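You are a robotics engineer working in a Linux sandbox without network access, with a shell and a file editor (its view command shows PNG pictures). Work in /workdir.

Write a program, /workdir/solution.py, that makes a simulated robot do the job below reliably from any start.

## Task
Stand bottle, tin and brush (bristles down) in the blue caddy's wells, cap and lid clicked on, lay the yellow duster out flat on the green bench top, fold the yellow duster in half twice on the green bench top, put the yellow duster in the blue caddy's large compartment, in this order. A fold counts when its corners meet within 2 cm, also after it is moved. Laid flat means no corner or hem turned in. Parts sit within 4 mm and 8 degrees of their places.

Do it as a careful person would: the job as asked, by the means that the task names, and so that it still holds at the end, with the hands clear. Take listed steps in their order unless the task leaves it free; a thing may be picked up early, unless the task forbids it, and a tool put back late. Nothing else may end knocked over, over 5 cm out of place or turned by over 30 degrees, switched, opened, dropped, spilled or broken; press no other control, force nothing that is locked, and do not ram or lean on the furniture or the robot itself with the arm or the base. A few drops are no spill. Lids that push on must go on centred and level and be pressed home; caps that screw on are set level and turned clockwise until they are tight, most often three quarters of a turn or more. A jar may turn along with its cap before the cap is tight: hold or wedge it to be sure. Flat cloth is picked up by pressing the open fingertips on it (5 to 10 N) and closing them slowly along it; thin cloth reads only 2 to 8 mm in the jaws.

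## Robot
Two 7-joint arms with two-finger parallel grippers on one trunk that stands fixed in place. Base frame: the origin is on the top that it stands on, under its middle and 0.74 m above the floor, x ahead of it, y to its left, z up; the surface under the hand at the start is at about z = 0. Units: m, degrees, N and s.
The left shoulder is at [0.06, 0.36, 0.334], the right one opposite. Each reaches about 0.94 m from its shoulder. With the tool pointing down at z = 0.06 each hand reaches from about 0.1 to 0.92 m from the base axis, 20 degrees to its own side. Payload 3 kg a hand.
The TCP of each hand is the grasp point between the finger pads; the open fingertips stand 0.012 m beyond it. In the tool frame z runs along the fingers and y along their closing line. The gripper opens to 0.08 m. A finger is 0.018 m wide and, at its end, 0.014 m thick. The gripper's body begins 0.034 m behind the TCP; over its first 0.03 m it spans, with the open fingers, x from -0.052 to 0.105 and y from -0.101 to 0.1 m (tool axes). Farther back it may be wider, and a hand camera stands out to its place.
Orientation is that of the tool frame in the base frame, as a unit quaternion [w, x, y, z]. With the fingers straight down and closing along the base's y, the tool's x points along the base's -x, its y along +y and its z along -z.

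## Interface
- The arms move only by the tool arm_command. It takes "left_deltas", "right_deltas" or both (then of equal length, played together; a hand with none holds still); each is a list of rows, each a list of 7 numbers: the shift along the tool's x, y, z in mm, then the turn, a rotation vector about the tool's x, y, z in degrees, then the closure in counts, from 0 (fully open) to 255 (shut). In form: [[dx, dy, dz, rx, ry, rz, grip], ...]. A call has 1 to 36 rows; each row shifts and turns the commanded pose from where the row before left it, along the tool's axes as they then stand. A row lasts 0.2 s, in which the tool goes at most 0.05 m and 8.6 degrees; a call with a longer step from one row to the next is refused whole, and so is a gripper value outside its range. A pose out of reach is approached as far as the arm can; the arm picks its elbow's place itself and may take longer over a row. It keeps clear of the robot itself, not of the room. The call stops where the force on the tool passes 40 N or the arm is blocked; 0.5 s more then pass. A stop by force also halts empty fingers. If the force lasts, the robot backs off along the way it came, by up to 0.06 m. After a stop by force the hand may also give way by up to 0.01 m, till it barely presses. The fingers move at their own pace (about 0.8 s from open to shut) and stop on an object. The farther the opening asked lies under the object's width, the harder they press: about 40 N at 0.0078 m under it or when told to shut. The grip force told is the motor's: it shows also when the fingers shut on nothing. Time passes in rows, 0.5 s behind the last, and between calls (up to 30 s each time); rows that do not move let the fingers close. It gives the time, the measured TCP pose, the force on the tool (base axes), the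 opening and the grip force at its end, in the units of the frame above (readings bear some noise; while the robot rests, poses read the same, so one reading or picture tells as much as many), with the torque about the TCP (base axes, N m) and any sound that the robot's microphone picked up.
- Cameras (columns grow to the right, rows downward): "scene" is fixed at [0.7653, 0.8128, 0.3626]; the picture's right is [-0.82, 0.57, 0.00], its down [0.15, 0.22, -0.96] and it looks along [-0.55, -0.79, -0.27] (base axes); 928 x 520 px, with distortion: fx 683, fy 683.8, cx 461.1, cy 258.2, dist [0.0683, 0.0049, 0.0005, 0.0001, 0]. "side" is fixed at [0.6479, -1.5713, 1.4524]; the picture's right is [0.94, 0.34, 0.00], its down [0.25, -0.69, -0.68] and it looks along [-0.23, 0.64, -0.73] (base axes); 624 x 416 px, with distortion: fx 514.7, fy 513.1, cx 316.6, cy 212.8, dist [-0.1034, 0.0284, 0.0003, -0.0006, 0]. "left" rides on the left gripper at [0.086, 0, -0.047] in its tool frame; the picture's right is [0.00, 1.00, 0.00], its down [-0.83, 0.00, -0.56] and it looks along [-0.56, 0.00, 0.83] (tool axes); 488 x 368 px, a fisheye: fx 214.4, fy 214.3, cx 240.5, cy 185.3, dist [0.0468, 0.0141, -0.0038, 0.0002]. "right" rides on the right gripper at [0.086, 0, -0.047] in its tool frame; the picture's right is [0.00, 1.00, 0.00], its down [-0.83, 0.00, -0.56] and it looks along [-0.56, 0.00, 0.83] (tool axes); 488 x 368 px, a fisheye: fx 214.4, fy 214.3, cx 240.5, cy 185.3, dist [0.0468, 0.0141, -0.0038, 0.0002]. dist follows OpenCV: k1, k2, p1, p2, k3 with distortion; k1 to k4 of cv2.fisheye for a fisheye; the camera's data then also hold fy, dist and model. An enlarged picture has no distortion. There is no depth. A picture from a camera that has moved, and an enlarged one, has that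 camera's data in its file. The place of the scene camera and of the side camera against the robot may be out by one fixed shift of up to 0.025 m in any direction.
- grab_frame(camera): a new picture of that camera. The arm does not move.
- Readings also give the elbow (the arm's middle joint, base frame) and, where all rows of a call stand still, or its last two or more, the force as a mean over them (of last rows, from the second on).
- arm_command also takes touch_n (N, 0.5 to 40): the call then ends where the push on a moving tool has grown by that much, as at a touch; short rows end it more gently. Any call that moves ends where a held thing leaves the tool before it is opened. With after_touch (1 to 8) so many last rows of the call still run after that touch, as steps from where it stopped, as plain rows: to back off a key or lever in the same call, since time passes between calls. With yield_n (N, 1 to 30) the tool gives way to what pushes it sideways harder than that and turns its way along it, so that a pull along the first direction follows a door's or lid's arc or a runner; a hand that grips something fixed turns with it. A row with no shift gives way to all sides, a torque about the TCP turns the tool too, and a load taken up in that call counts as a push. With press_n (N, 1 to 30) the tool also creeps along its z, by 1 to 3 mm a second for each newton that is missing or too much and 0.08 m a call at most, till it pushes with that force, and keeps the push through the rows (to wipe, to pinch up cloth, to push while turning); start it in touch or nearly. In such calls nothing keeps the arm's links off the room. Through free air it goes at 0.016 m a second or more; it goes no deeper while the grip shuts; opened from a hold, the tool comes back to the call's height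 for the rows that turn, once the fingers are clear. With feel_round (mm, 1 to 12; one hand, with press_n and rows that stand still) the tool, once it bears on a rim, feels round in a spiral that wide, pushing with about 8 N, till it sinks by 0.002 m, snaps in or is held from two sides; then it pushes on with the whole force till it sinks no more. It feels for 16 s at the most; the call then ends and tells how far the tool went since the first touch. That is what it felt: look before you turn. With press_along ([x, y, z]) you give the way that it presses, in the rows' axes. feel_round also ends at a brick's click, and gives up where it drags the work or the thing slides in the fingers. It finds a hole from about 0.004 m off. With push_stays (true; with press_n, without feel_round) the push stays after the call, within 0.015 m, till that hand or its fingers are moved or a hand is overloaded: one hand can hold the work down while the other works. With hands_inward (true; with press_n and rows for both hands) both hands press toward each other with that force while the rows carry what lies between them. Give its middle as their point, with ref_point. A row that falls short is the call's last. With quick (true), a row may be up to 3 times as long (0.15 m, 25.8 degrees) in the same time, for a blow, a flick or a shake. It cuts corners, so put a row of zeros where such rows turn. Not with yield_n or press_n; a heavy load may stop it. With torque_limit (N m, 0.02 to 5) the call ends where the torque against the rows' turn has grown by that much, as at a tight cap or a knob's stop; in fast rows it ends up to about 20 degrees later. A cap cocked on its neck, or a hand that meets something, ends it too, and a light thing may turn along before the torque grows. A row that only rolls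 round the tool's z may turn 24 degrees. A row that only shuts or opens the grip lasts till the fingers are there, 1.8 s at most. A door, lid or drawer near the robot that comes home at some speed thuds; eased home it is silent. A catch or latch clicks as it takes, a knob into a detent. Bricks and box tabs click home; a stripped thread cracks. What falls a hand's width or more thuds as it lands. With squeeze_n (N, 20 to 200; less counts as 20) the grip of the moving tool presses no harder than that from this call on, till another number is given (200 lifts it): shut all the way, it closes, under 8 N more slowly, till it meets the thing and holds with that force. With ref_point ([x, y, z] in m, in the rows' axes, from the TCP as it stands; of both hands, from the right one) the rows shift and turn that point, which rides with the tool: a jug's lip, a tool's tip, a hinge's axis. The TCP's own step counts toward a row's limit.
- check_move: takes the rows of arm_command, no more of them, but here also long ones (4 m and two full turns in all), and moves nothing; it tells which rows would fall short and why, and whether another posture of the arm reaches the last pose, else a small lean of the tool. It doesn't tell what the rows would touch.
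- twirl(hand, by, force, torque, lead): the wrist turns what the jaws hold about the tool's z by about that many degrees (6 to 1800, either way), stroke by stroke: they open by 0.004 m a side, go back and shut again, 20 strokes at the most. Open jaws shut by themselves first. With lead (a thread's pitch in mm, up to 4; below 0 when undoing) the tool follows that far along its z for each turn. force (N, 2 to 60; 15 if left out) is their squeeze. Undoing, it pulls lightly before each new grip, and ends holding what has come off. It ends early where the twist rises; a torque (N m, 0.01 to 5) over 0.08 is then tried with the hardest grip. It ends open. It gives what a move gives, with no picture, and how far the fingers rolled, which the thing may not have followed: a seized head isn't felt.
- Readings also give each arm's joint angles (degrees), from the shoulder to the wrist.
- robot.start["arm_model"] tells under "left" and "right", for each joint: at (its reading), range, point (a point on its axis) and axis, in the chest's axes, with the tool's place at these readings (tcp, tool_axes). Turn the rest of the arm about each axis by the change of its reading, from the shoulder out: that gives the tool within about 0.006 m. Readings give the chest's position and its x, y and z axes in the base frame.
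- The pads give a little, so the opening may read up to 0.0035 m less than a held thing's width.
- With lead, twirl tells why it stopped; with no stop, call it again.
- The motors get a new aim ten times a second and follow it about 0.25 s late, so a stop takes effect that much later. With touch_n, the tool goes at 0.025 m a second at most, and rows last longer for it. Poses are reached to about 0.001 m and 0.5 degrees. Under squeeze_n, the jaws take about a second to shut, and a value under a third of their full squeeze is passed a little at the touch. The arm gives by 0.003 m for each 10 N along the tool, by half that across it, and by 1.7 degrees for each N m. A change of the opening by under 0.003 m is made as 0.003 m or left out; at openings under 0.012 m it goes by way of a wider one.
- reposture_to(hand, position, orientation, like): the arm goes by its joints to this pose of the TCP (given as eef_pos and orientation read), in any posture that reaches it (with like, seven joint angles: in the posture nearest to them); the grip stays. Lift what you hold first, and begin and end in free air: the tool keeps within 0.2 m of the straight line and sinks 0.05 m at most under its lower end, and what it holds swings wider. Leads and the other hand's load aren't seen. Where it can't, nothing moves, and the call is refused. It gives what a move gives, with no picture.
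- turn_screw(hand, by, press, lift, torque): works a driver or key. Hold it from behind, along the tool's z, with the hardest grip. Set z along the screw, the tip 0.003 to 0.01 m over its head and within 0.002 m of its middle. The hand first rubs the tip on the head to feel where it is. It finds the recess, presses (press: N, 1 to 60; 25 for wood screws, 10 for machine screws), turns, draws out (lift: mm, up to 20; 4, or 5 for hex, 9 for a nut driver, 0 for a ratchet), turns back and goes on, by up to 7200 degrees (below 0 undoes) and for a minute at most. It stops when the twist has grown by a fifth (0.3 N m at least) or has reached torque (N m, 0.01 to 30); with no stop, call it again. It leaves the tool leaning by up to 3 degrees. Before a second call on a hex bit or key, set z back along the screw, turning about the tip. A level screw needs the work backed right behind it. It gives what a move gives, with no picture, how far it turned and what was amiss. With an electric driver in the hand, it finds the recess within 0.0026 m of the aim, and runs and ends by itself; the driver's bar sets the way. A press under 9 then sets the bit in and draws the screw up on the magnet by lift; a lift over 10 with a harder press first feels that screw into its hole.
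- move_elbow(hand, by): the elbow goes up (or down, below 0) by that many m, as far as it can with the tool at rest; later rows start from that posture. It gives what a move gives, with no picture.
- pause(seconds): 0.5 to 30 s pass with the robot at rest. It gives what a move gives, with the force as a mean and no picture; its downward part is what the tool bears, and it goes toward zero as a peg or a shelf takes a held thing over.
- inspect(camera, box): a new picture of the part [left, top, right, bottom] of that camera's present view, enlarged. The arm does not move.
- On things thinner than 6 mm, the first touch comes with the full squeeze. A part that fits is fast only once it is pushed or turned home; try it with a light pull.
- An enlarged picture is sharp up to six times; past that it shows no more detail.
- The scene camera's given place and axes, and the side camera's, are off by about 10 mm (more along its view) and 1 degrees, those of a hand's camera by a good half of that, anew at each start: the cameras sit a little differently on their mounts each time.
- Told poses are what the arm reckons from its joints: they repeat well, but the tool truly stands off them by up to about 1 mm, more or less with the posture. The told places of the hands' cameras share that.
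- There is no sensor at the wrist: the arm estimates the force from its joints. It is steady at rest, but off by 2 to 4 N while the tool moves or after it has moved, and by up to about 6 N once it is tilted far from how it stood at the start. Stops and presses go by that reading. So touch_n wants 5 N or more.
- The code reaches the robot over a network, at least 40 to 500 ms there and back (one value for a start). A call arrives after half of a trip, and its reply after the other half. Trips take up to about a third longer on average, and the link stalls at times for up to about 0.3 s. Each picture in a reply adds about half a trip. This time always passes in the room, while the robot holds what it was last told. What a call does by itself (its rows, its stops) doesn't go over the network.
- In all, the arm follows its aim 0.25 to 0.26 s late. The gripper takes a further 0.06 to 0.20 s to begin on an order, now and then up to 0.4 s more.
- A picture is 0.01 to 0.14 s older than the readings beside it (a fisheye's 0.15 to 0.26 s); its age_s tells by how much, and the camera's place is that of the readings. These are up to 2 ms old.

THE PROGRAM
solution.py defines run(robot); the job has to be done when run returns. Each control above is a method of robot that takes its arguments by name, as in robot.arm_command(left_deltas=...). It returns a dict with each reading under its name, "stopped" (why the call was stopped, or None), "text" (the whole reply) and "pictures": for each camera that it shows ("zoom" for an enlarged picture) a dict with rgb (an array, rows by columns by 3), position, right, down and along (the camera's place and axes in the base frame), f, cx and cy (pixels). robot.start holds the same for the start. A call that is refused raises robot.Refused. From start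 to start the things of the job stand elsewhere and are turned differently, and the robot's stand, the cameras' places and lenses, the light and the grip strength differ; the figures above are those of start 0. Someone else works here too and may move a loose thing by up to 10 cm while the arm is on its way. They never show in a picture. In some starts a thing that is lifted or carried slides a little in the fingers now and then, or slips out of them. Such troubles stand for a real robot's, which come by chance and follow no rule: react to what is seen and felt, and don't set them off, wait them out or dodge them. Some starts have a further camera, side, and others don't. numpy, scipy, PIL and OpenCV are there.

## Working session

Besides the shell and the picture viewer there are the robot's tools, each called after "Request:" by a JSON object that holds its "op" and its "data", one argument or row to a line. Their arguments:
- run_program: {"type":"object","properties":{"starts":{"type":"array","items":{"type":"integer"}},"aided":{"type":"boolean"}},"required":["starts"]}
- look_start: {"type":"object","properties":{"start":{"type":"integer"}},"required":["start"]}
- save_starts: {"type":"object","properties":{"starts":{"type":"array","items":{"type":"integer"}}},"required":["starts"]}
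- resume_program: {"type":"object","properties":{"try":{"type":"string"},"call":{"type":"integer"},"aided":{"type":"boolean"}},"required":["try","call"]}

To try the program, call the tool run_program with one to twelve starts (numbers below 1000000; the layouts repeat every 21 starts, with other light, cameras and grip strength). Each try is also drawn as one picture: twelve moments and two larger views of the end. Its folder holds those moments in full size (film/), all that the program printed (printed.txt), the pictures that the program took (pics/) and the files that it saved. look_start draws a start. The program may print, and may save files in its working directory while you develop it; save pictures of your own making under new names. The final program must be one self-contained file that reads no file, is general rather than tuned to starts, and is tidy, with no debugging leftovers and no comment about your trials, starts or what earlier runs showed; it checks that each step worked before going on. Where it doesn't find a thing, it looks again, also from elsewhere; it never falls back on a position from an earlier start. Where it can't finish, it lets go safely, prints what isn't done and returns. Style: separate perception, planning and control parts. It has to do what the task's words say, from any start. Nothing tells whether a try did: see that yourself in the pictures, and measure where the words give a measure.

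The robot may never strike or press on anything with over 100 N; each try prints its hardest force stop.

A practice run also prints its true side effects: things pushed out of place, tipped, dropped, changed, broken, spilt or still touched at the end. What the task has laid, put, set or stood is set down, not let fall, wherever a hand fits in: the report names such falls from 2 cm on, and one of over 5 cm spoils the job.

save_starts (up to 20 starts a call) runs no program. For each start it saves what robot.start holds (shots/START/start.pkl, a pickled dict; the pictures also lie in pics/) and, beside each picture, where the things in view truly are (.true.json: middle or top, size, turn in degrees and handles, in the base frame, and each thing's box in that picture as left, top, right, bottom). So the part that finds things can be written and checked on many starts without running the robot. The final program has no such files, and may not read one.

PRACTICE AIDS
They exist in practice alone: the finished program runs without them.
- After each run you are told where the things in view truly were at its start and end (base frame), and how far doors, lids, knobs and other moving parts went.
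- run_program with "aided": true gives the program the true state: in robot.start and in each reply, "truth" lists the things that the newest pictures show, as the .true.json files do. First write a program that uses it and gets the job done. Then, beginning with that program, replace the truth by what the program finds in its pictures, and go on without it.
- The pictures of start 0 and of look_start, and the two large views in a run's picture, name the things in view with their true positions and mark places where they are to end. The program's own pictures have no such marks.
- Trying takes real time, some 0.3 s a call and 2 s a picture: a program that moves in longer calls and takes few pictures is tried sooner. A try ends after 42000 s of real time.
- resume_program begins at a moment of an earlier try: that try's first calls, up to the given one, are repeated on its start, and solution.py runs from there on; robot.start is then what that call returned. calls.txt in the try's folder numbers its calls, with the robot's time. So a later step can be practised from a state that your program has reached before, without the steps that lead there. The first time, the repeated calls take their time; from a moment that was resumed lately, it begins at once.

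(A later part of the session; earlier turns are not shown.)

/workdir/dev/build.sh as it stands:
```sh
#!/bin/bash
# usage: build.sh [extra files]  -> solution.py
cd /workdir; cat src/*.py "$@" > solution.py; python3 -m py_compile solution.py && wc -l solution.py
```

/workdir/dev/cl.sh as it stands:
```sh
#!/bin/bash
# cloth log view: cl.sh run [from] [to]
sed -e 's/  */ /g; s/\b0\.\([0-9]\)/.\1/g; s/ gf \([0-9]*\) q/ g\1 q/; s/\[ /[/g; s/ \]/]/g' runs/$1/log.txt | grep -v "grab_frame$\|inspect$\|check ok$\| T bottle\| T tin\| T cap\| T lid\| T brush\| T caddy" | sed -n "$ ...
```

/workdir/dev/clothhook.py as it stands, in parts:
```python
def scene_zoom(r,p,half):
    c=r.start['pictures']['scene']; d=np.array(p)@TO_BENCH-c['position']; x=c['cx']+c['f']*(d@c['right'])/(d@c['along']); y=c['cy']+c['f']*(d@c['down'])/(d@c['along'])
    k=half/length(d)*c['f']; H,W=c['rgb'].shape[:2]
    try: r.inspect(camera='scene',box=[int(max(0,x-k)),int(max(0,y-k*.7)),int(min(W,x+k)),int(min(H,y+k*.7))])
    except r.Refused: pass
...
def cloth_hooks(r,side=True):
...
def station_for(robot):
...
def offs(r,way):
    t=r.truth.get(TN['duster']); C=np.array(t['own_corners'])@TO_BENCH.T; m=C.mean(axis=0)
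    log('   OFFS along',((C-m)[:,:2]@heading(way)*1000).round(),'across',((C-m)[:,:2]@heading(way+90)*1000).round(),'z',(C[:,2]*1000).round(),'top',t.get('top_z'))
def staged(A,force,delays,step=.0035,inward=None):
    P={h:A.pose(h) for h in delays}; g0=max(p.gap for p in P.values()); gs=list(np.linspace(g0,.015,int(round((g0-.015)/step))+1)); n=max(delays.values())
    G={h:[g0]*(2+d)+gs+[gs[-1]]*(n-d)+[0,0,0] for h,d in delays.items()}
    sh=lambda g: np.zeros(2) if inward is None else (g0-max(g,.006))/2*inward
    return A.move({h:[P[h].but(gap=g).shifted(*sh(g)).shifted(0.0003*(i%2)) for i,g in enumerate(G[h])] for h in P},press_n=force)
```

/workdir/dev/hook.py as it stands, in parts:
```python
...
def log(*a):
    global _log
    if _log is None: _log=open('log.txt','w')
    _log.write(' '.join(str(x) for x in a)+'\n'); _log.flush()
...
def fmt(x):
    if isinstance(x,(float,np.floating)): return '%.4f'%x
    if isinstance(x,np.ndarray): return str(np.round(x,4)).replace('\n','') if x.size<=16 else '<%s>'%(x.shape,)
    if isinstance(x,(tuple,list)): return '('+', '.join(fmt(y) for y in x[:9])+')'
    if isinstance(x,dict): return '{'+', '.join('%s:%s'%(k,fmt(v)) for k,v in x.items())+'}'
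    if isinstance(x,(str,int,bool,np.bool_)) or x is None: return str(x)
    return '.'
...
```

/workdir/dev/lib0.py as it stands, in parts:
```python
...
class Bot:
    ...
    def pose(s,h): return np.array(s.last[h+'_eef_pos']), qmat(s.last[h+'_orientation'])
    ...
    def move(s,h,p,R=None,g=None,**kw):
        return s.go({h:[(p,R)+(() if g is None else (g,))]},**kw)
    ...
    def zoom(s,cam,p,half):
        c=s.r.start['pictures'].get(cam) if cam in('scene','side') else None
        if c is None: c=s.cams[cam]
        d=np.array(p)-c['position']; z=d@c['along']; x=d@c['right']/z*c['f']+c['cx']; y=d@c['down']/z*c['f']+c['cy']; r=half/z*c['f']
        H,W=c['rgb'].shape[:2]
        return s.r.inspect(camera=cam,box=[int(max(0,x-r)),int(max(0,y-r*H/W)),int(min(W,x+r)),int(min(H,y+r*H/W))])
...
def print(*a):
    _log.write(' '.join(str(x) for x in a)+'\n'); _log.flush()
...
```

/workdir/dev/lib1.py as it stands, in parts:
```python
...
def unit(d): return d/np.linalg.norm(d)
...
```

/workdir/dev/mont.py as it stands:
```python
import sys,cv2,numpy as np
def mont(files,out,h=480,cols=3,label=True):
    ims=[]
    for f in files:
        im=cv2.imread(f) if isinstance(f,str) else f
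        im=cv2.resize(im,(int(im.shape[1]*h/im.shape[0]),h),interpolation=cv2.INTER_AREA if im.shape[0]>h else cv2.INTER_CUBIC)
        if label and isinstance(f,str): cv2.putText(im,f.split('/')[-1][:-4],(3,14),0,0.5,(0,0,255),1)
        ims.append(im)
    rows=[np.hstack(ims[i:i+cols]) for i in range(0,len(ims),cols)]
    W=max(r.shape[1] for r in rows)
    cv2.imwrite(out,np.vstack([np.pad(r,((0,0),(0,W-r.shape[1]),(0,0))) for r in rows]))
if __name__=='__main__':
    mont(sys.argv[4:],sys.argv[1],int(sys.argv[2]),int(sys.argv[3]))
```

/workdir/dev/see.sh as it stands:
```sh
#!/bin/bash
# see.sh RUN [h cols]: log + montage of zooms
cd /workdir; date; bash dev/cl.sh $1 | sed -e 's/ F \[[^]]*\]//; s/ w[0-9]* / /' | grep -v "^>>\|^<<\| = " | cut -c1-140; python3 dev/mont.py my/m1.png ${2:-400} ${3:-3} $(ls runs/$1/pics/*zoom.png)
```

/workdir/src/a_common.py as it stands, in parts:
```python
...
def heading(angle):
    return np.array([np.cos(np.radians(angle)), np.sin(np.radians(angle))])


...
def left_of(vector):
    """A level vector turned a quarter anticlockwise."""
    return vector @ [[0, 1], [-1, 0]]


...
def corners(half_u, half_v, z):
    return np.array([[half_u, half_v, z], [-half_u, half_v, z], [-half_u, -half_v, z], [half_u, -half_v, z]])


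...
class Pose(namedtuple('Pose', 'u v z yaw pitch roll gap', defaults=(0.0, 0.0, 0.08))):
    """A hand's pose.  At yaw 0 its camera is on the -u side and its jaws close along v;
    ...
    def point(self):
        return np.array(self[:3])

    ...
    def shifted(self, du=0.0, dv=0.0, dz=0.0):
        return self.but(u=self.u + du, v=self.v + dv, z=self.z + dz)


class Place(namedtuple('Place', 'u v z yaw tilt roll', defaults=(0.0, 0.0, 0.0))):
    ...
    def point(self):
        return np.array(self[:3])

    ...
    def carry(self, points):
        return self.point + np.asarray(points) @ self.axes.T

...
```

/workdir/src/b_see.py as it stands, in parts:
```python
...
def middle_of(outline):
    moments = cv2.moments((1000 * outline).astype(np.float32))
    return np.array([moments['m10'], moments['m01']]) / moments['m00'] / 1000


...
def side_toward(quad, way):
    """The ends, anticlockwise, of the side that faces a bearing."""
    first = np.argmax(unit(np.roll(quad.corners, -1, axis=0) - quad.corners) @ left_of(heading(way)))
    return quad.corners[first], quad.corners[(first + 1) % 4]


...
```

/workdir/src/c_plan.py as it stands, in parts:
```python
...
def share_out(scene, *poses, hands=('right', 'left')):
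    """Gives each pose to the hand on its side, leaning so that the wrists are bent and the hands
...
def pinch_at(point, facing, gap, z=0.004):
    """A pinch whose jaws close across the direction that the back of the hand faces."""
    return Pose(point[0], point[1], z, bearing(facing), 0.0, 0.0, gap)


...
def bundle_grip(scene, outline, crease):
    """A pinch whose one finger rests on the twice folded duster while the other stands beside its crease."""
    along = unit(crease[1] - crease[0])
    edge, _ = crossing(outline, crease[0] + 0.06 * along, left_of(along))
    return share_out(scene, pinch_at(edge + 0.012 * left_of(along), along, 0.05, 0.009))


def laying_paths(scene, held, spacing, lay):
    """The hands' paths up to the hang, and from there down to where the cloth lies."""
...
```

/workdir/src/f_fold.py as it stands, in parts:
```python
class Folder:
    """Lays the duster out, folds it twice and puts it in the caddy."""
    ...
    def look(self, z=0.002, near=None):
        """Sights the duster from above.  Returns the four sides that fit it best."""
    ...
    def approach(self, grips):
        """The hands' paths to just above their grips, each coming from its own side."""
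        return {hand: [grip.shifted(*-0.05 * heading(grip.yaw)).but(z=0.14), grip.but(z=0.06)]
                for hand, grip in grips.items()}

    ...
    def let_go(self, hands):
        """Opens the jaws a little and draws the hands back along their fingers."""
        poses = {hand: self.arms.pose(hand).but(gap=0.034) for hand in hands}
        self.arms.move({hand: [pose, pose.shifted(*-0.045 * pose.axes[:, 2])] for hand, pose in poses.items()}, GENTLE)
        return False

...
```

```bash
cd /workdir && bash dev/see.sh 037_start8 400 4 | grep -v "^ T duster"
```

```text
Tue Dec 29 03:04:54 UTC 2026
 #1 t107.3 l [.1006 .54 .2201] [-35.2 .1 -.2] gap .0801 g0 q [-13 -17 21 154 9 42 -80]
 #1 t107.3 r [.2762 .3082 .326] [132.2 20. -.2] gap .0801 g0 q [52 6 -1 111 -11 81 -32]
 PAIRS 01:292/292 02:418/418 03:296/296 12:294/294 13:414/414 23:294/294 open .99
 QUAD [[.178, .148], [.47, .147], [.475, .436], [.181, .436]] sides [292. 290. 294. 288.] dent 4 skew 4
 #4 t112.2 l [.1992 .2877 .0595] [-.2 5.3 -0.] gap .04 g0 q [0 20 40 148 -33 25 24]
 #4 t112.2 r [.4521 .2877 .0604] [179.9 .1 -.1] gap .04 g0 q [29 25 -1 132 1 23 -108]
 #6 t114.8 l [.2006 .2877 .0163] [-.2 5. -.1] gap .04 g0 q [8 28 30 145 -43 21 32]
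 #6 t114.8 r [.4523 .2872 .016] [179.9 .1 -.1] gap .04 g0 q [28 31 0 130 0 18 -107]
 #7 t123.6 l [.2012 .2876 .0145] [0. 4.6 0.] gap .014 g1 q [9 28 29 145 -44 20 33]
 #7 t123.6 r [.4526 .2881 .0141] [179.8 -.2 .4] gap .0151 g0 q [28 32 0 130 0 18 -108]
 #8 t125.5 l [.2003 .2877 .0144] [.1 4.7 -0.] gap .0025 g28 q [8 28 29 145 -44 20 33]
 #8 t125.5 r [.4525 .2883 .0141] [179.8 0. .3] gap .0025 g28 q [28 32 0 130 0 18 -107]
 #9 t129.3 l [.1923 .1949 .174] [-0. 4.7 25.] gap .0025 g28 q [-2 -6 55 149 45 46 -29]
 #9 t129.3 r [.4475 .1942 .1725] [179.8 0. -25.] gap .0022 g28 q [27 8 0 132 -8 65 -102]
 #10 t133.3 l [.1909 .3858 .0268] [.1 4.7 25.1] gap .0025 g28 q [-9 27 33 143 14 29 -36]
 #10 t133.3 r [.4455 .3847 .0272] [-179.7 -0. -25.2] gap .0022 g28 q [32 50 1 86 -6 68 -99]
 #11 t135.6 l [.1948 .4047 .0678] [.1 4.8 25.] gap .0344 g0 q [-12 20 35 142 16 36 -38]
 #11 t135.6 r [.446 .4037 .068] [-179.6 -.1 -25.3] gap .0342 g0 q [32 49 1 81 -6 75 -99]
 #12 t138.5 l [.1008 .5402 .2198] [-35.3 -.1 .2] gap .0801 g0 q [-20 -18 28 154 12 42 -82]
 #12 t138.5 r [.2762 .3581 .3253] [132.2 19.8 .2] gap .0798 g0 q [50 14 2 100 -12 83 -33]
 PAIRS 01:8/8 02:301/301 03:298/298 12:296/296 13:293/293 23:4/4 open .5
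 QUAD [[.17, .252], [.464, .251], [.471, .393], [.169, .395]] sides [294. 142. 302. 144.] dent 5 skew 4
{right:(.3116, .2658, .0170, 89.9839, 0, .0000, .0660), left:(.3116, .3806, .0170, -90.0161, 0, .0000, .0660)}
 #15 t142.7 l [.312 .382 .0593] [-89.9 0. .1] gap .0661 g0 q [3 30 30 129 -32 28 -77]
 #15 t142.7 r [.3126 .265 .06] [90.3 .2 .2] gap .0658 g0 q [47 20 -4 141 3 20 -4]
 #16 t144.3 l [.3116 .38 .0173] [-89.9 0. .1] gap .0661 g0 q [7 36 25 127 -37 25 -73]
 #16 t144.3 r [.3116 .266 .0177] [89.9 -.3 -0.] gap .0658 g0 q [46 27 -2 139 4 14 -5]
 #17 t149.8 l [.3137 .3801 .0151] [-90. .1 -0.] gap .0137 g3 q [7 36 25 126 -37 24 -73]
 #17 t149.8 r [.3116 .2676 .0156] [89.8 -.2 .1] gap .0238 g0 q [46 28 -2 138 4 14 -4]
 STOP stopped in row 19 (left hand): the held thing left the tool; the commanded pose is now the measured 
 #21 check left hand would fall short: row 8 (row 8: the arm would meet the other arm; short by .08 m and .0 degrees; another posture of th
 #22 check left hand would fall short: row 9 (row 9: the arm would meet the other arm; short by .029 m and .0 degrees; no clear posture rea
 #23 t159.6 l [.2295 .3285 .169] [-90.2 -0. 34.8] gap .0048 g4 q [-28 56 80 118 -43 96 -57]
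 #23 t159.6 r [.2302 .2121 .1693] [90.1 -.5 -34.8] gap .0081 g20 q [45 0 0 148 52 46 -42]
 OFFS along [43. 1. -22. -23.] across [46. -34. -37. 25.] z [1. 23. 47. 2.] top .175
 #25 t165.3 l [.2707 .3272 .1053] [-90.2 -.2 35.3] gap .0048 g4 q [-23 95 90 105 -71 119 -46]
 #25 t165.3 r [.2772 .2117 .0993] [90.2 -.3 -35.3] gap .0081 g21 q [-21 21 58 147 34 32 -40]
 * left hand out of reach, approached as far as the a : row 6 (row 6: the arm would meet the other arm; short by .009 m and .0 degrees)
 OFFS along [41. 8. -25. -24.] across [49. -36. -38. 26.] z [2. 4. 1. 1.] top .11
 #27 t168.7 l [.297 .3277 .1418] [-90. .3 35.4] gap .0336 g0 q [-18 82 86 100 -61 114 -51]
 #27 t168.7 r [.3033 .2119 .1368] [90. -.2 -35.2] gap .0342 g0 q [-28 12 62 146 38 42 -43]
 OFFS along [36. 11. -17. -30.] across [47. -36. -34. 23.] z [1. 2. 3. 1.] top .09
 #29 t172.3 l [.0984 .5401 .2198] [-34.7 -.4 -0.] gap .0798 g0 q [-91 82 104 148 -73 90 -22]
 #29 t172.3 r [.2994 .321 .3264] [129.8 20.1 -.2] gap .0795 g0 q [-5 14 59 107 -22 84 -25]
 #30 t178.2 swing l [.1005 .5399 .22] [-34.9 -0. -.2] gap .0798 g0 q [2 -16 5 155 2 41 -74]
 PAIRS 01:86/86 02:96/96 03:70/70 12:28/28 13:72/72 23:59/59 open .23
 QUAD [[.216, .205], [.33, .216], [.277, .352], [.166, .347]] sides [114. 146. 110. 150.] dent 19 skew -51
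 OFFS along [36. 11. -17. -30.] across [47. -36. -34. 23.] z [1. 2. 3. 1.] top .09
{right:(.3086, .2725, .0210, 111.4475, 0, .0000, .0500)}
 #34 t182.9 r [.3084 .2726 .059] [111.7 0. -0.] gap .0496 g0 q [4 26 34 137 -36 25 3]
 #35 t184.4 r [.309 .2727 .0211] [111.1 .1 -.1] gap .0496 g0 q [9 32 28 135 -42 22 8]
 #36 t188.1 r [.2896 .2655 .0178] [111.3 -.3 .2] gap .0059 g6 q [12 32 27 136 -44 20 11]
 OFFS along [32. 14. -16. -31.] across [47. -36. -35. 24.] z [1. 5. 1. 1.] top .064
 #39 t196.2 r [.5344 .2736 .0586] [90.1 8.3 -35.] gap .0017 g28 q [-31 51 46 107 -12 63 -27]
 OFFS along [25. 35. -7. -53.] across [48. -33. -32. 16.] z [1. 3. 1. 13.] top .079
 #41 t200.1 r [.6862 .2749 .042] [89.6 8.2 -34.9] gap .0017 g28 q [-26 63 39 76 -15 80 -37]
 OFFS along [-53. 78. 2. -28.] across [52. -39. -31. 19.] z [5. 10. 5. 39.] top .067
 #43 t203.2 r [.7121 .2812 .0784] [89.6 8.2 -34.9] gap .0339 g0 q [-25 64 39 69 -14 87 -38]
 #44 t205.7 l [.1003 .5401 .2199] [-35.3 0. -0.] gap .0798 g0 q [2 -16 5 155 2 41 -75]
 #44 t205.7 r [.6142 .3379 .3271] [100.8 19.8 -0.] gap .0801 g0 q [-12 33 42 80 -30 94 -24]
 #45 t208.6 swing r [.6138 .3393 .3258] [100.9 19.9 -.3] gap .0801 g0 q [30 27 -15 81 -6 88 -39]
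 PAIRS 01:159/159 02:100/100 03:43/54 12:75/75 13:120/124 23:58/67 open .3
 QUAD [[.494, .246], [.699, .222], [.645, .342], [.505, .354]] sides [206. 132. 140. 109.] dent 44 skew -56
 OFFS along [-52. 77. 2. -27.] across [53. -40. -31. 18.] z [5. 8. 5. 39.] top .063
```

View /workdir/my/m1.png

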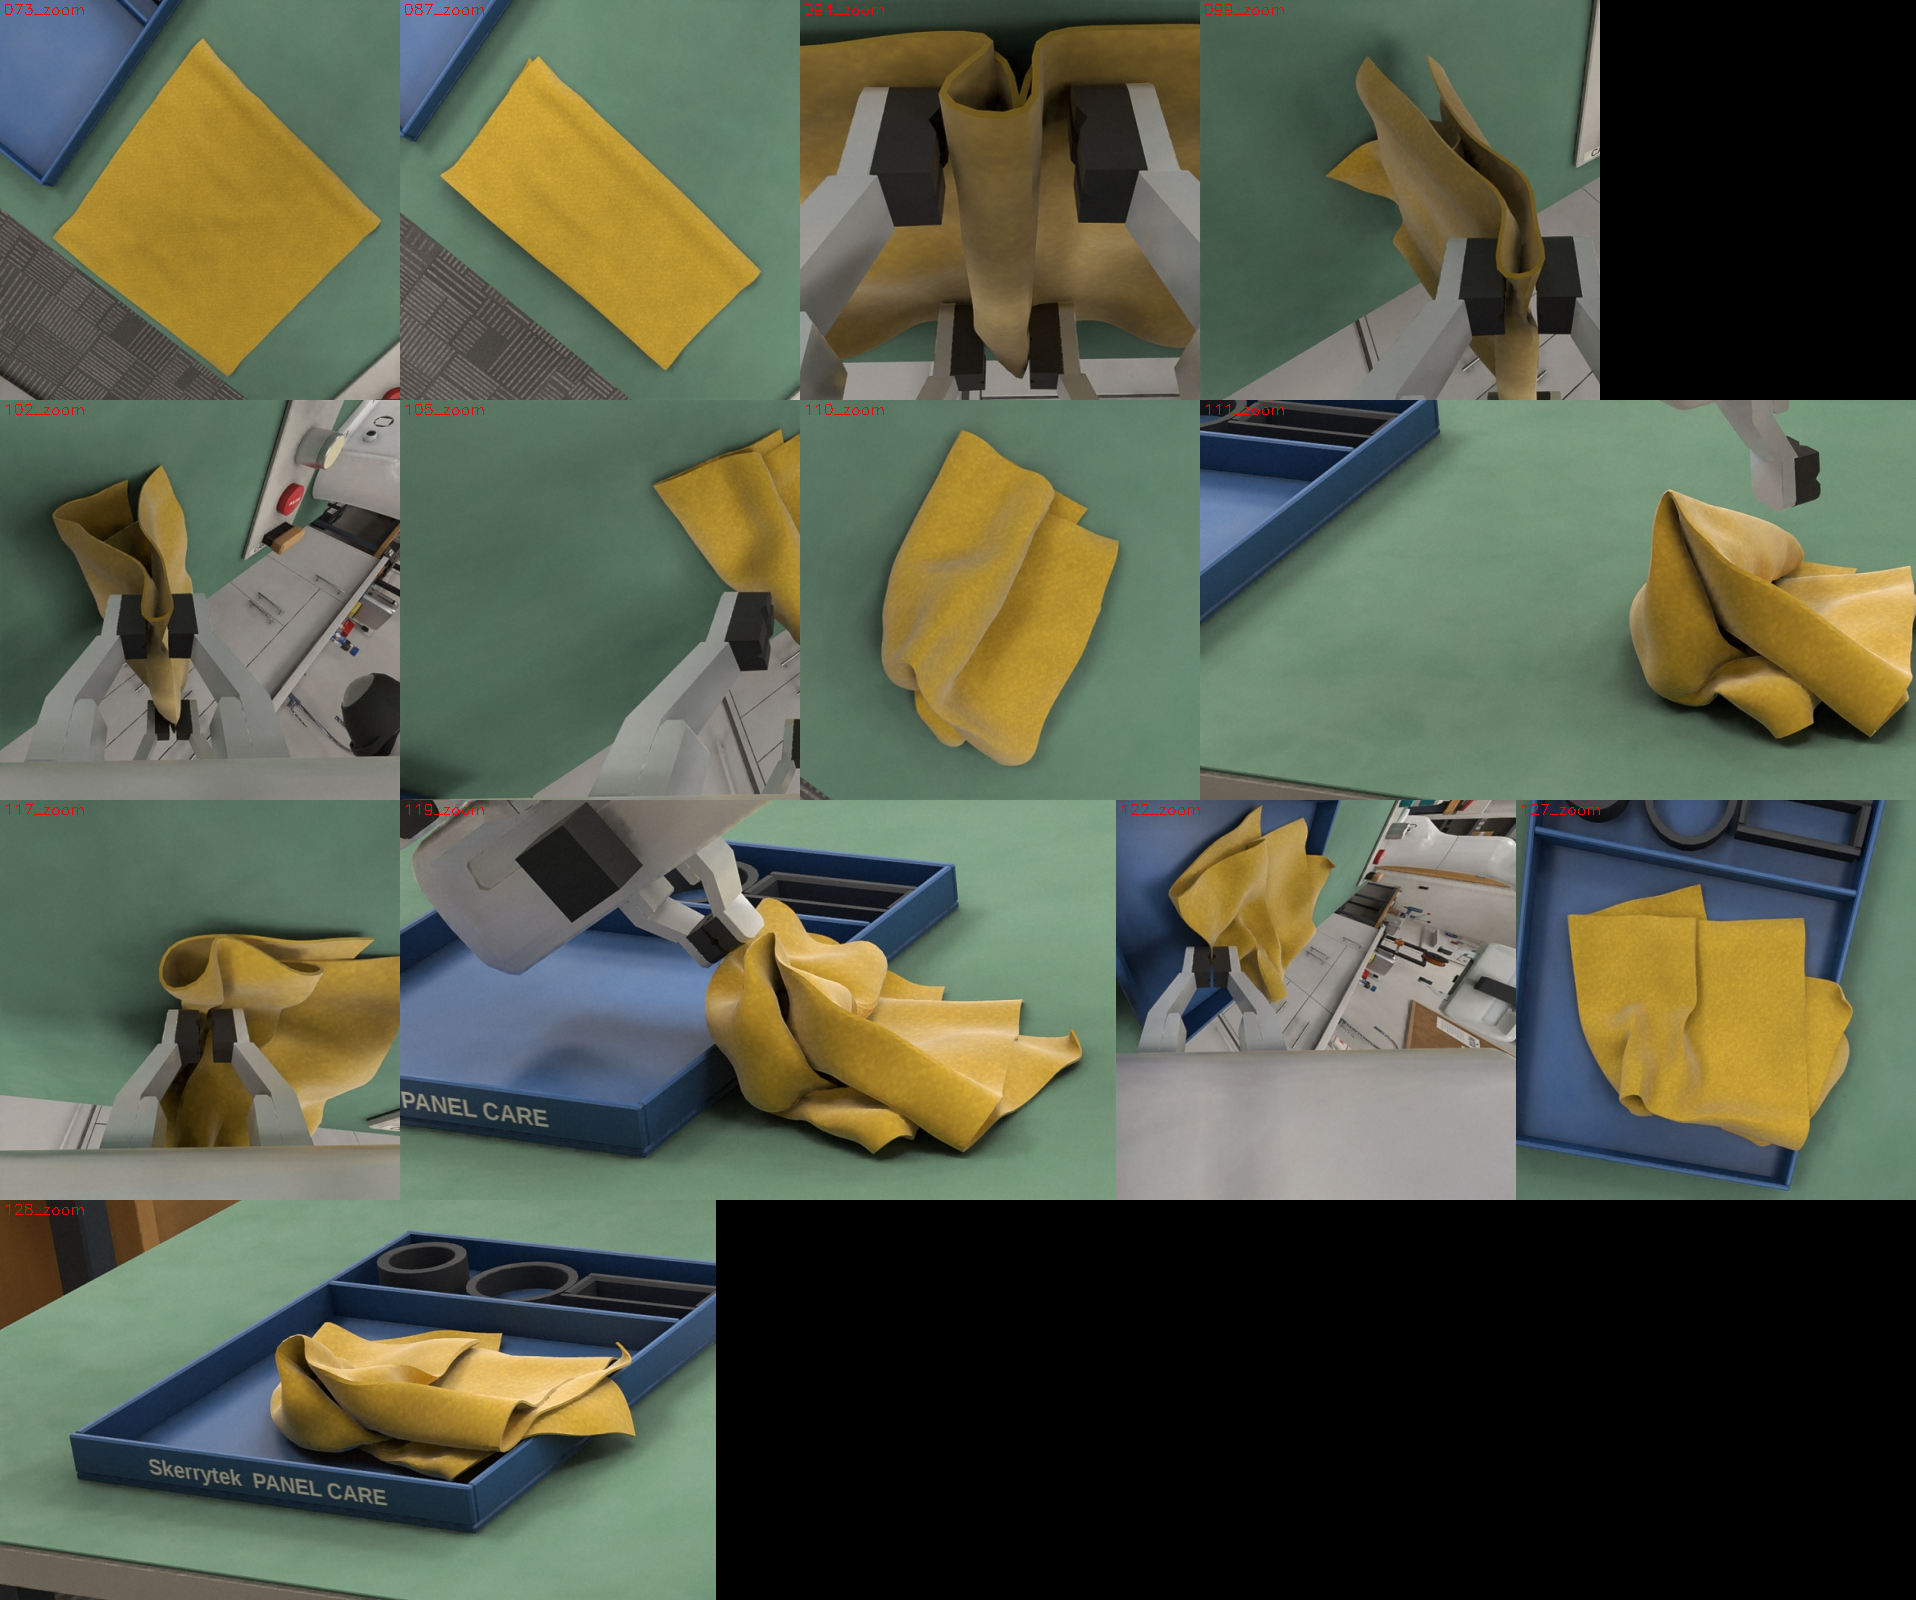

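```bash
cd /workdir && bash dev/cl.sh 037_start8 | grep "T duster" | head -12; python3 -c "
from PIL import Image
a=Image.open('runs/037_start8/pics/094_zoom.png'); W,H=a.size
a.crop((W*.2,H*.0,W*.8,H*.45)).resize((1200,900),Image.LANCZOS).point(lambda x:min(255,int(255*(x/200)**.7))).save('my/m2.png')"
```

```text
 T duster [[.477, .436, .001], [.471, .144, .001], [.177, .146, .001], [.181, .44, .001]] open .99 .009
 T duster [[.478, .424, .001], [.472, .158, .001], [.177, .158, .001], [.18, .426, .001]] open .9 .018
 T duster [[.478, .42, .001], [.473, .162, .001], [.177, .163, .001], [.18, .42, .001]] open .87 .019
 T duster [[.47, .194, .028], [.466, .18, .034], [.17, .182, .036], [.173, .18, .032]] open .11 .175
 T duster [[.471, .256, .003], [.465, .249, .001], [.17, .25, .003], [.173, .25, .001]] open .49 .029
 T duster [[.471, .256, .003], [.466, .25, .001], [.17, .25, .003], [.173, .25, .001]] open .5 .016
 T duster [[.471, .256, .003], [.466, .25, .001], [.17, .25, .004], [.173, .25, .002]] open .5 .016
 T duster [[.452, .257, .003], [.445, .252, .001], [.189, .254, .006], [.192, .253, .004]] open .43 .018
 T duster [[.268, .284, .001], [.226, .204, .023], [.197, .2, .048], [.2, .264, .003]] open .11 .175
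 T duster [[.268, .284, .001], [.226, .204, .023], [.203, .2, .047], [.202, .263, .002]] open .11 .175
 T duster [[.268, .284, .002], [.235, .199, .004], [.202, .197, .001], [.203, .261, .001]] open .19 .11
 T duster [[.269, .284, .001], [.244, .202, .002], [.216, .204, .003], [.203, .261, .001]] open .23 .09
```

View /workdir/my/m2.png

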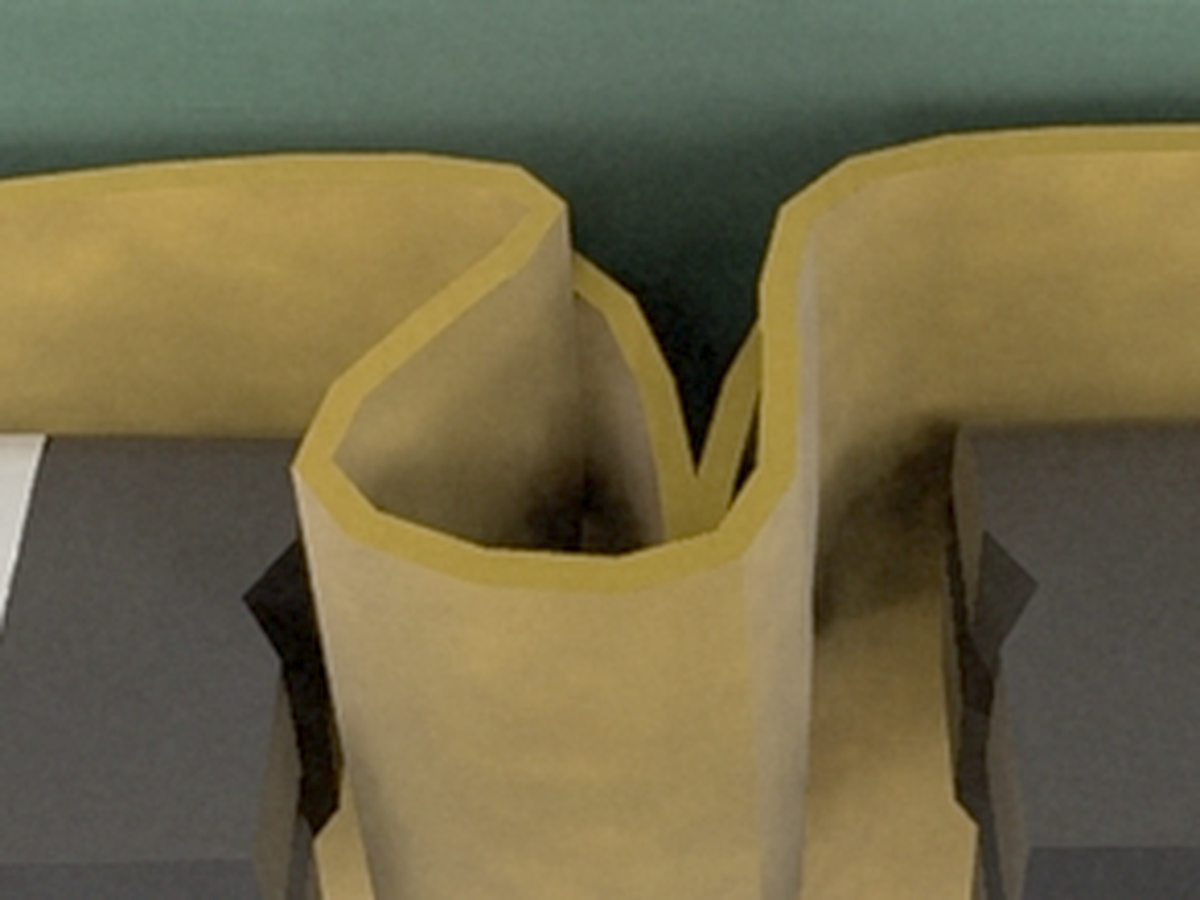

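```bash
cd /workdir
cat > dev/x38.py <<'EOF'
def topple(A,hands,way,push=.035):
    P={h:A.pose(h) for h in hands}; w=heading(way)
    return A.move({h:[p.shifted(*g/2*w).but(gap=g) for g in (.02,.04,.06,.08)]+[p.shifted(*(.04+push)*w).but(gap=.08),p.shifted(*(.04+push)*w,.06).but(gap=.08)] for h,p in P.items()},GENTLE)
def drag_in(f,r,q,way):
        A=f.arms
        c=side_toward(q,way); g=bundle_grip(f.scene,f.outline,c); log(fmt(g))
        A.move(f.approach(g),FAST,rest=1); A.move(g,GENTLE)
        staged(A,8,{'right':0},.005,left_of(unit(c[1]-c[0]))); A.move({'right':A.pose('right').but(gap=0.0)},rest=2); f.eye.zoom(A.pose('right').point,.09); offs(r,way)
        p=A.pose('right'); e=f.scene.caddy.carry([.066,.035,0]); y=90+f.scene.caddy.yaw
        path=[p.shifted(*.02*heading(way)).but(z=.03,roll=-15),p.shifted(*.04*heading(way)).but(z=.062,roll=-35,yaw=(p.yaw+y)/2),Pose(e[0]-.10,e[1],.062,y,8,-35,0)]
        A.move({'right':path},GENTLE); scene_zoom(r,A.pose('right').point-[.04,0,.03],.13); offs(r,0)
        A.move({'right':[Pose(e[0]-.04,e[1],.055,y,8,-35,0),Pose(e[0],e[1],.042,y,8,-35,0)]},GENTLE); f.eye.zoom(A.pose('right').point-[.05,0,.02],.1); offs(r,0)
        f.let_go(['right']); q=f.look(.01,e[:2]-(.06,0)); offs(r,0); scene_zoom(r,[.62,.28,.01],.15)
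def run(robot):
    try:
        r,st=station_for(robot); cloth_hooks(r,False); f=Folder(st); A=f.arms
        for h in HANDS: A.aim[h]=A.aim[h].but(gap=0.0)
        lay=Lay(np.array([.36,.32]),0,((.17,.175),(.16,.15),(.11,.115),(.065,.112),(0,.03)),0); way=0; mid=lay.end-(.04,0)
        up,down=laying_paths(f.scene,{h:A.pose(h) for h in HANDS},None,lay)
        A.move(up,STEADY,rest=2); f.eye.zoom(A.pose('right').point-[0,0,.05],.06); offs(r,way)
        A.move({h:p[:3] for h,p in down.items()},GENTLE); f.eye.zoom(A.pose('right').point-[.02,0,.06],.08); offs(r,way)
        A.move({h:p[3:] for h,p in down.items()},GENTLE); f.eye.zoom(A.pose('right').point-[.03,0,.02],.08); offs(r,way)
        topple(A,HANDS,way); f.eye.zoom(np.append(mid,.01),.1); offs(r,way)
        q=f.look(.006,mid); offs(r,way); scene_zoom(r,[*mid,.01],.13)
        drag_in(f,r,q,way)
    except Exception: log(traceback.format_exc()); print('crash')
EOF
bash dev/build.sh dev/hook.py dev/clothhook.py dev/x38.py; sed -n 66,76p runs/036_start8/calls.txt | cut -c1-150
```

```text
1522 solution.py
66 139.7 s arm_command
67 141.8 s arm_command
68 142.3 s grab_frame
69 143.3 s inspect
70 146.0 s arm_command
71 147.7 s arm_command
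72 162.5 s arm_command
73 163.2 s inspect
74 168.2 s arm_command
75 168.8 s inspect
76 173.7 s arm_command
```

Request:
{"op": "resume_program", "data": {
  "try": "036_start8",
  "call": 72,
  "aided": true
}}

```text
start 8: the program ran to its end; ended at 213 s after 27 calls; force stops 0; side effects: none; picture: runs/038_start8/film.png
truly, at the start (base frame, m): spray bottle middle [0.05, 0.149, 0.051], turned 134.0 degrees; polish tin middle [0.136, 0.182, 0.025], turned 134.0 degrees; grille brush middle [0.241, 0.283, 0.025], turned 134.0 degrees; teal cap middle [0.106, 0.105, 0.02], turned 134.0 degrees; red lid middle [0.194, 0.238, 0.014], turned 134.0 degrees; yellow duster middle [0.354, -0.015, 0.019], its own corners [[0.332, -0.123, 0.001], [0.287, -0.022, 0.001], [0.302, -0.011, 0.013], [0.46, -0.025, 0.001]], 25% lying open; green bench top top [0.247, -0.177, 0.0], turned 135.0 degrees; blue caddy's large compartment top [0.636, -0.24, 0.004], turned 135.0 degrees; blue caddy middle [0.608, -0.269, 0.013], turned 135.0 degrees; care kit board middle [0.157, 0.203, 0.004], turned 134.0 degrees; side rail middle [0.476, -0.167, -0.172], turned -45.0 degrees
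truly, at the end (base frame, m): spray bottle middle [0.05, 0.149, 0.051], turned 134.0 degrees; polish tin middle [0.136, 0.182, 0.025], turned 134.0 degrees; grille brush middle [0.241, 0.283, 0.025], turned 134.0 degrees; teal cap middle [0.106, 0.105, 0.02], turned 134.0 degrees; red lid middle [0.194, 0.238, 0.014], turned 134.0 degrees; yellow duster middle [0.641, -0.247, 0.009], its own corners [[0.535, -0.235, 0.007], [0.54, -0.254, 0.008], [0.549, -0.277, 0.015], [0.549, -0.268, 0.015]], 29% lying open; green bench top top [0.247, -0.177, 0.0], turned 135.0 degrees; blue caddy's large compartment top [0.636, -0.24, 0.004], turned 135.0 degrees; blue caddy middle [0.608, -0.269, 0.013], turned 135.0 degrees; care kit board middle [0.157, 0.203, 0.004], turned 134.0 degrees
truly, parts that move: brown postal box left front ear turns from 90 (shut) to 0 (open) degrees: -0 at the start, -0 to -0 on the way, -0 at the end
```

```bash
cd /workdir && bash dev/see.sh 038_start8 400 4 | grep -v "^ T duster"
```

```text
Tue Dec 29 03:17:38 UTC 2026
 #1 t167.0 l [.188 .3774 .1698] [-90.3 .1 .2] gap .0036 g28 q [-78 18 108 153 -30 37 -80]
 #1 t167.0 r [.1907 .262 .1707] [89.8 -.2 -.2] gap .0039 g28 q [55 4 2 140 0 35 13]
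 OFFS along [13. 12. -13. -12.] across [8. -4. -7. 2.] z [23. 41. 41. 39.] top .187
 #3 t171.2 l [.2949 .3775 .1113] [-90. -.5 .2] gap .0036 g28 q [-21 29 54 132 -40 37 -72]
 #3 t171.2 r [.2945 .262 .1121] [89.8 -.2 -.2] gap .0039 g28 q [47 11 -2 143 1 26 0]
 OFFS along [-1. 23. -14. -8.] across [10. -6. -4. 0.] z [1. 1. 4. 6.] top .128
 #5 t174.3 l [.3608 .3785 .0309] [-90.1 .5 -.1] gap .0036 g28 q [-4 46 40 116 -50 37 -66]
 #5 t174.3 r [.3605 .2625 .0299] [90.2 0. -0.] gap .0039 g29 q [40 25 -2 139 3 16 -10]
 OFFS along [-8. 17. -5. -4.] across [11. -7. -4. -0.] z [1. 4. 7. 6.] top .046
 #7 t178.2 l [.4352 .38 .0912] [-90. .5 -.1] gap .0801 g0 q [-2 48 45 101 -44 50 -71]
 #7 t178.2 r [.4363 .2613 .0902] [90.3 0. -0.] gap .0798 g0 q [33 17 -4 138 3 24 -19]
 OFFS along [-15. 10. 2. 2.] across [14. -4. -7. -3.] z [1. 4. 9. 9.] top .021
 #9 t181.9 l [.1002 .5404 .2188] [-35.2 -.4 -.2] gap .0801 g0 q [-40 -23 49 154 25 44 -92]
 #9 t181.9 r [.2761 .368 .3256] [132.4 19.9 -0.] gap .0798 g0 q [45 16 6 97 -13 84 -32]
 PAIRS 01:30/31 02:27/28 03:24/25 12:9/10 13:8/9 23:4/4 open .27
 QUAD [[.255, .241], [.403, .243], [.397, .389], [.248, .386]] sides [149. 146. 150. 146.] dent 14 skew -6
 OFFS along [-15. 10. 2. 2.] across [14. -4. -7. -3.] z [1. 4. 9. 9.] top .021
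{right:(.3880, .3020, .0210, 92.4462, 0, .0000, .0500)}
 #13 t187.0 r [.3888 .3023 .0599] [92.5 .1 .3] gap .0498 g0 q [37 25 -2 132 1 23 -13]
 #14 t188.4 r [.3874 .3017 .0214] [92.5 -.2 .1] gap .0498 g0 q [36 30 -1 131 1 19 -13]
 #15 t192.3 r [.3671 .3029 .0158] [92. -.5 -0.] gap .0078 g11 q [38 31 -1 131 2 17 -11]
 #16 t194.0 r [.3671 .3029 .0158] [92. -.5 -0.] gap .0078 g11 q [38 31 -1 131 2 17 -11]
 OFFS along [-15. 10. 3. 2.] across [13. -3. -8. -3.] z [1. 5. 9. 9.] top .024
 #18 t199.2 r [.5844 .2751 .058] [90.2 8.5 -35.2] gap .0031 g28 q [-5 43 14 98 13 69 -47]
 OFFS along [-21. -2. 16. 8.] across [12. 1. -10. -3.] z [1. 2. 14. 12.] top .073
 #20 t202.6 r [.6866 .2742 .0422] [90.1 7.6 -34.8] gap .0031 g28 q [-8 55 12 77 9 78 -50]
 OFFS along [-23. -5. 17. 11.] across [10. 1. -8. -2.] z [7. 8. 15. 15.] top .055
 #22 t205.7 r [.7113 .2806 .0789] [90.2 7.6 -34.8] gap .0342 g0 q [-8 56 11 70 9 85 -50]
 #23 t208.1 l [.0998 .5404 .2201] [-35.1 -.1 .3] gap .0801 g0 q [-40 -23 49 154 25 45 -91]
 #23 t208.1 r [.6145 .3405 .3262] [100.9 20.1 -.2] gap .0798 g0 q [11 27 10 80 -16 90 -33]
 #24 t210.1 swing r [.6138 .3392 .3255] [101. 20. .1] gap .0798 g0 q [30 27 -15 81 -6 88 -39]
 PAIRS 01:20/20 02:44/45 03:36/37 12:25/26 13:17/18 23:9/9 open .29
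 QUAD [[.546, .214], [.714, .219], [.692, .356], [.547, .349]] sides [168. 139. 145. 136.] dent 23 skew -9
 OFFS along [-22. -5. 17. 11.] across [11. 1. -9. -3.] z [7. 8. 15. 15.] top .025
```

View /workdir/my/m1.png

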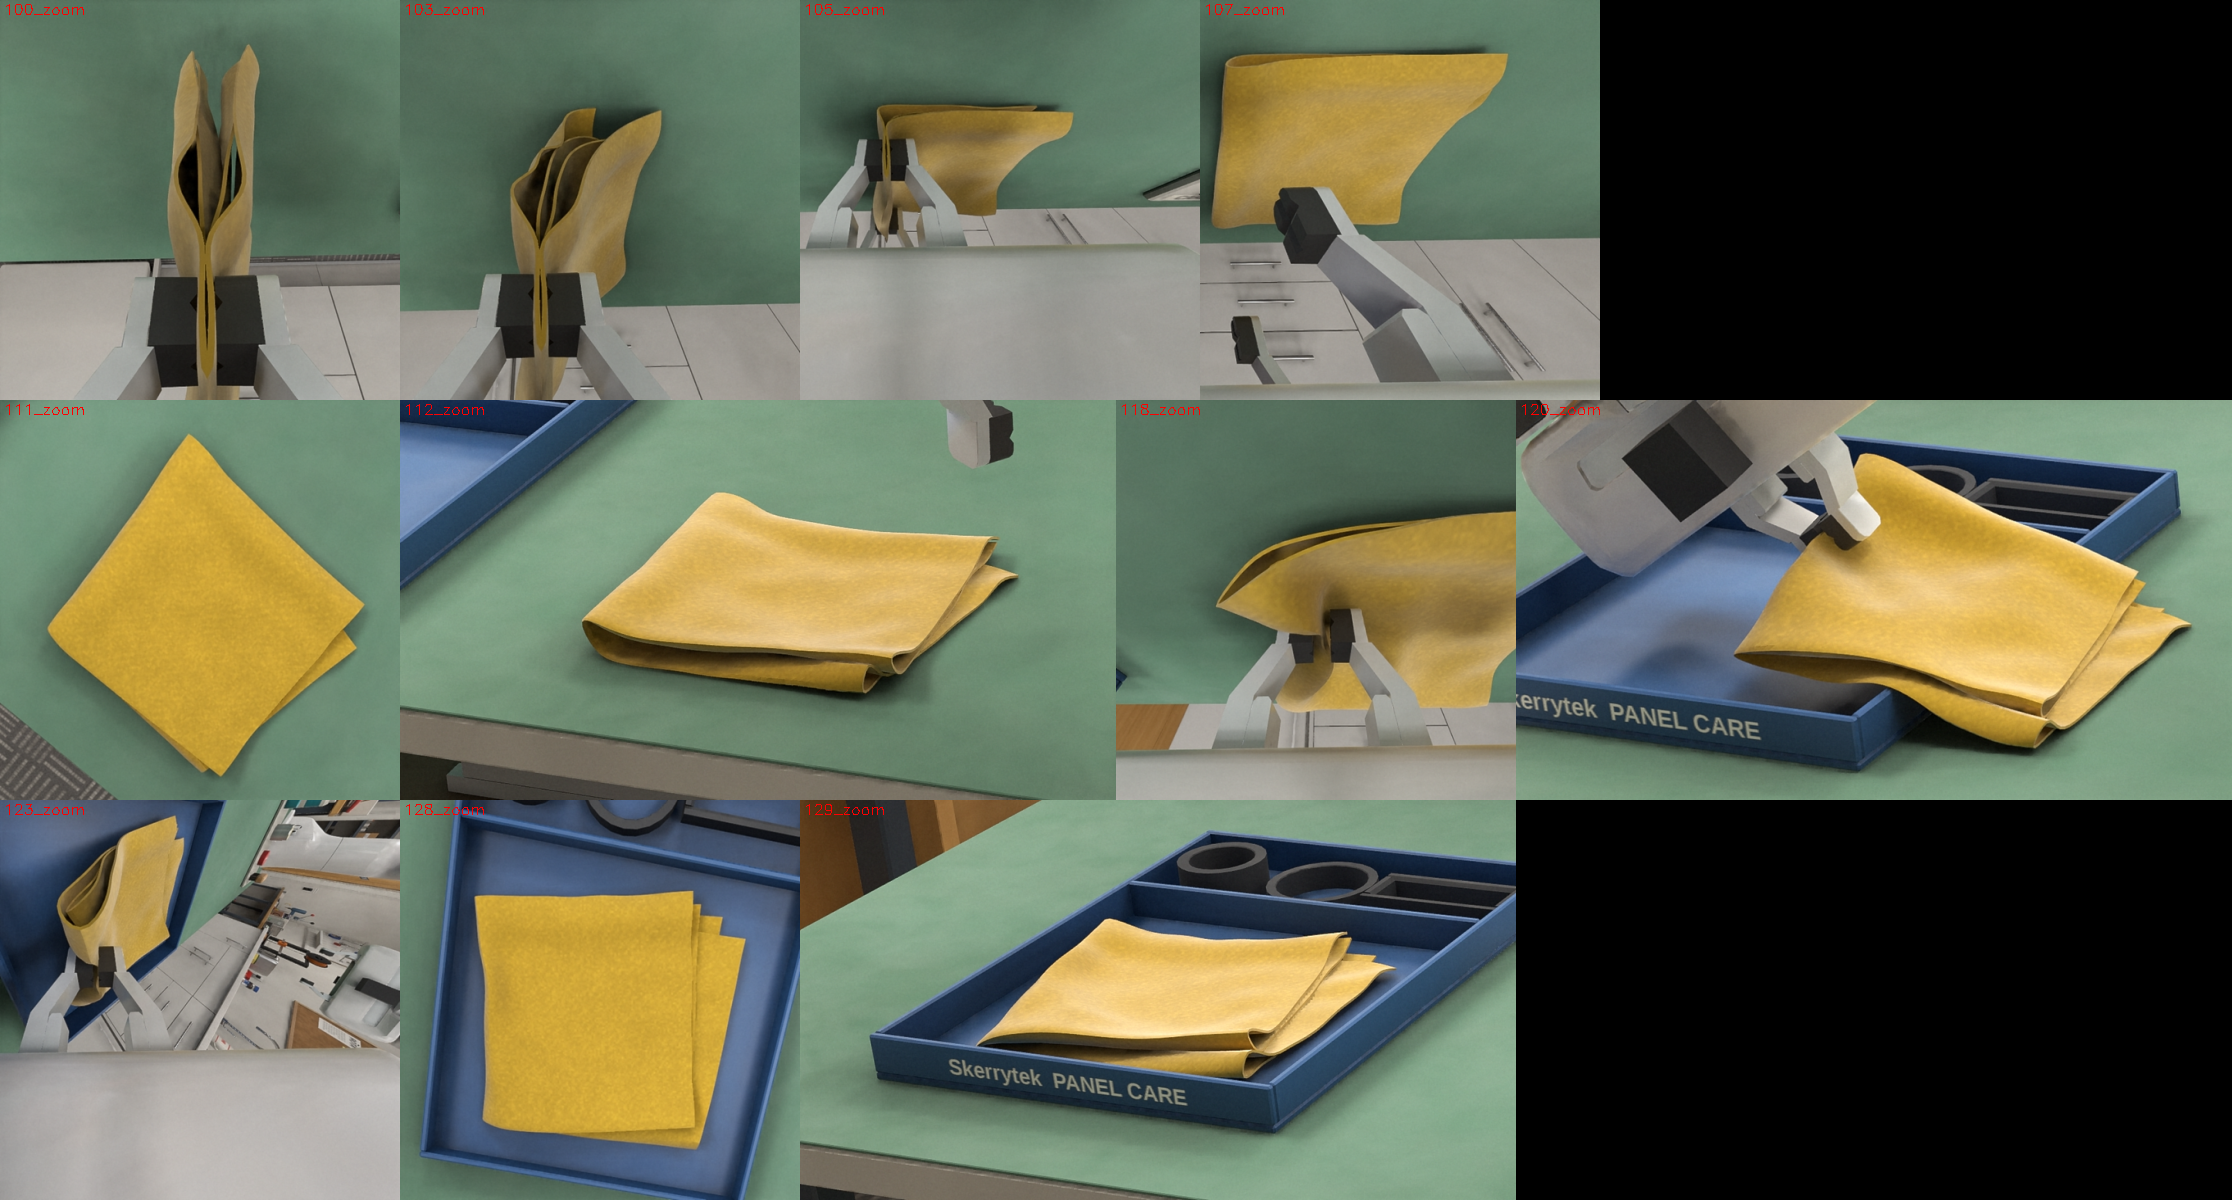

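```bash
cd /workdir
cat > dev/x39.py <<'EOF'
def topple(A,hands,way,push=.035):
    P={h:A.pose(h) for h in hands}; w=heading(way)
    return A.move({h:[p.shifted(*g/2*w).but(gap=g) for g in (.02,.04,.06,.08)]+[p.shifted(*(.04+push)*w).but(gap=.08),p.shifted(*(.04+push)*w,.06).but(gap=.08)] for h,p in P.items()},GENTLE)
def rehang(f,r,q,end,prof):
        A=f.arms; i=np.argmax(q.corners@heading(45)); tip=q.corners[i]; inw=unit(middle_of(f.outline)-tip)
        g=share_out(f.scene,pinch_at(tip+.015*inw,left_of(inw),.05,.012)); log(fmt(g))
        A.move(f.approach(g),FAST,rest=1); A.move(g,GENTLE); f.eye.zoom(A.pose('right').point,.06)
        staged(A,8,{'right':0},.007,inw); A.move({'right':A.pose('right').but(gap=0.0)},rest=2); f.eye.zoom(A.pose('right').point,.06); offs(r,45)
        lay=Lay(np.array(end),45,prof,0)
        up,down=laying_paths(f.scene,{'right':A.pose('right')},0.0,lay)
        A.move(up,STEADY,rest=3); scene_zoom(r,A.pose('right').point-[0,0,.10],.17); f.eye.zoom(A.pose('right').point-[0,0,.1],.11); offs(r,45)
        A.move(down,GENTLE); offs(r,45)
        topple(A,['right'],45,.02); mid=lay.end-.06
        q=f.look(.006,mid); offs(r,45); scene_zoom(r,[*mid,.01],.14); return q
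def run(robot):
    try:
        r,st=station_for(robot); cloth_hooks(r,False); f=Folder(st); A=f.arms
        q=f.look(.008,np.array([.33,.32]))
        q=rehang(f,r,q,(.38,.33),((.22,.24),(.21,.2),(.16,.165),(.115,.16),(0,.03)))
        q=rehang(f,r,q,(.68,.34),((.19,.24),(.18,.2),(.14,.17),(.115,.165),(0,.04)))
    except Exception: log(traceback.format_exc()); print('crash')
EOF
bash dev/build.sh dev/hook.py dev/clothhook.py dev/x39.py
```

```text
1517 solution.py
```

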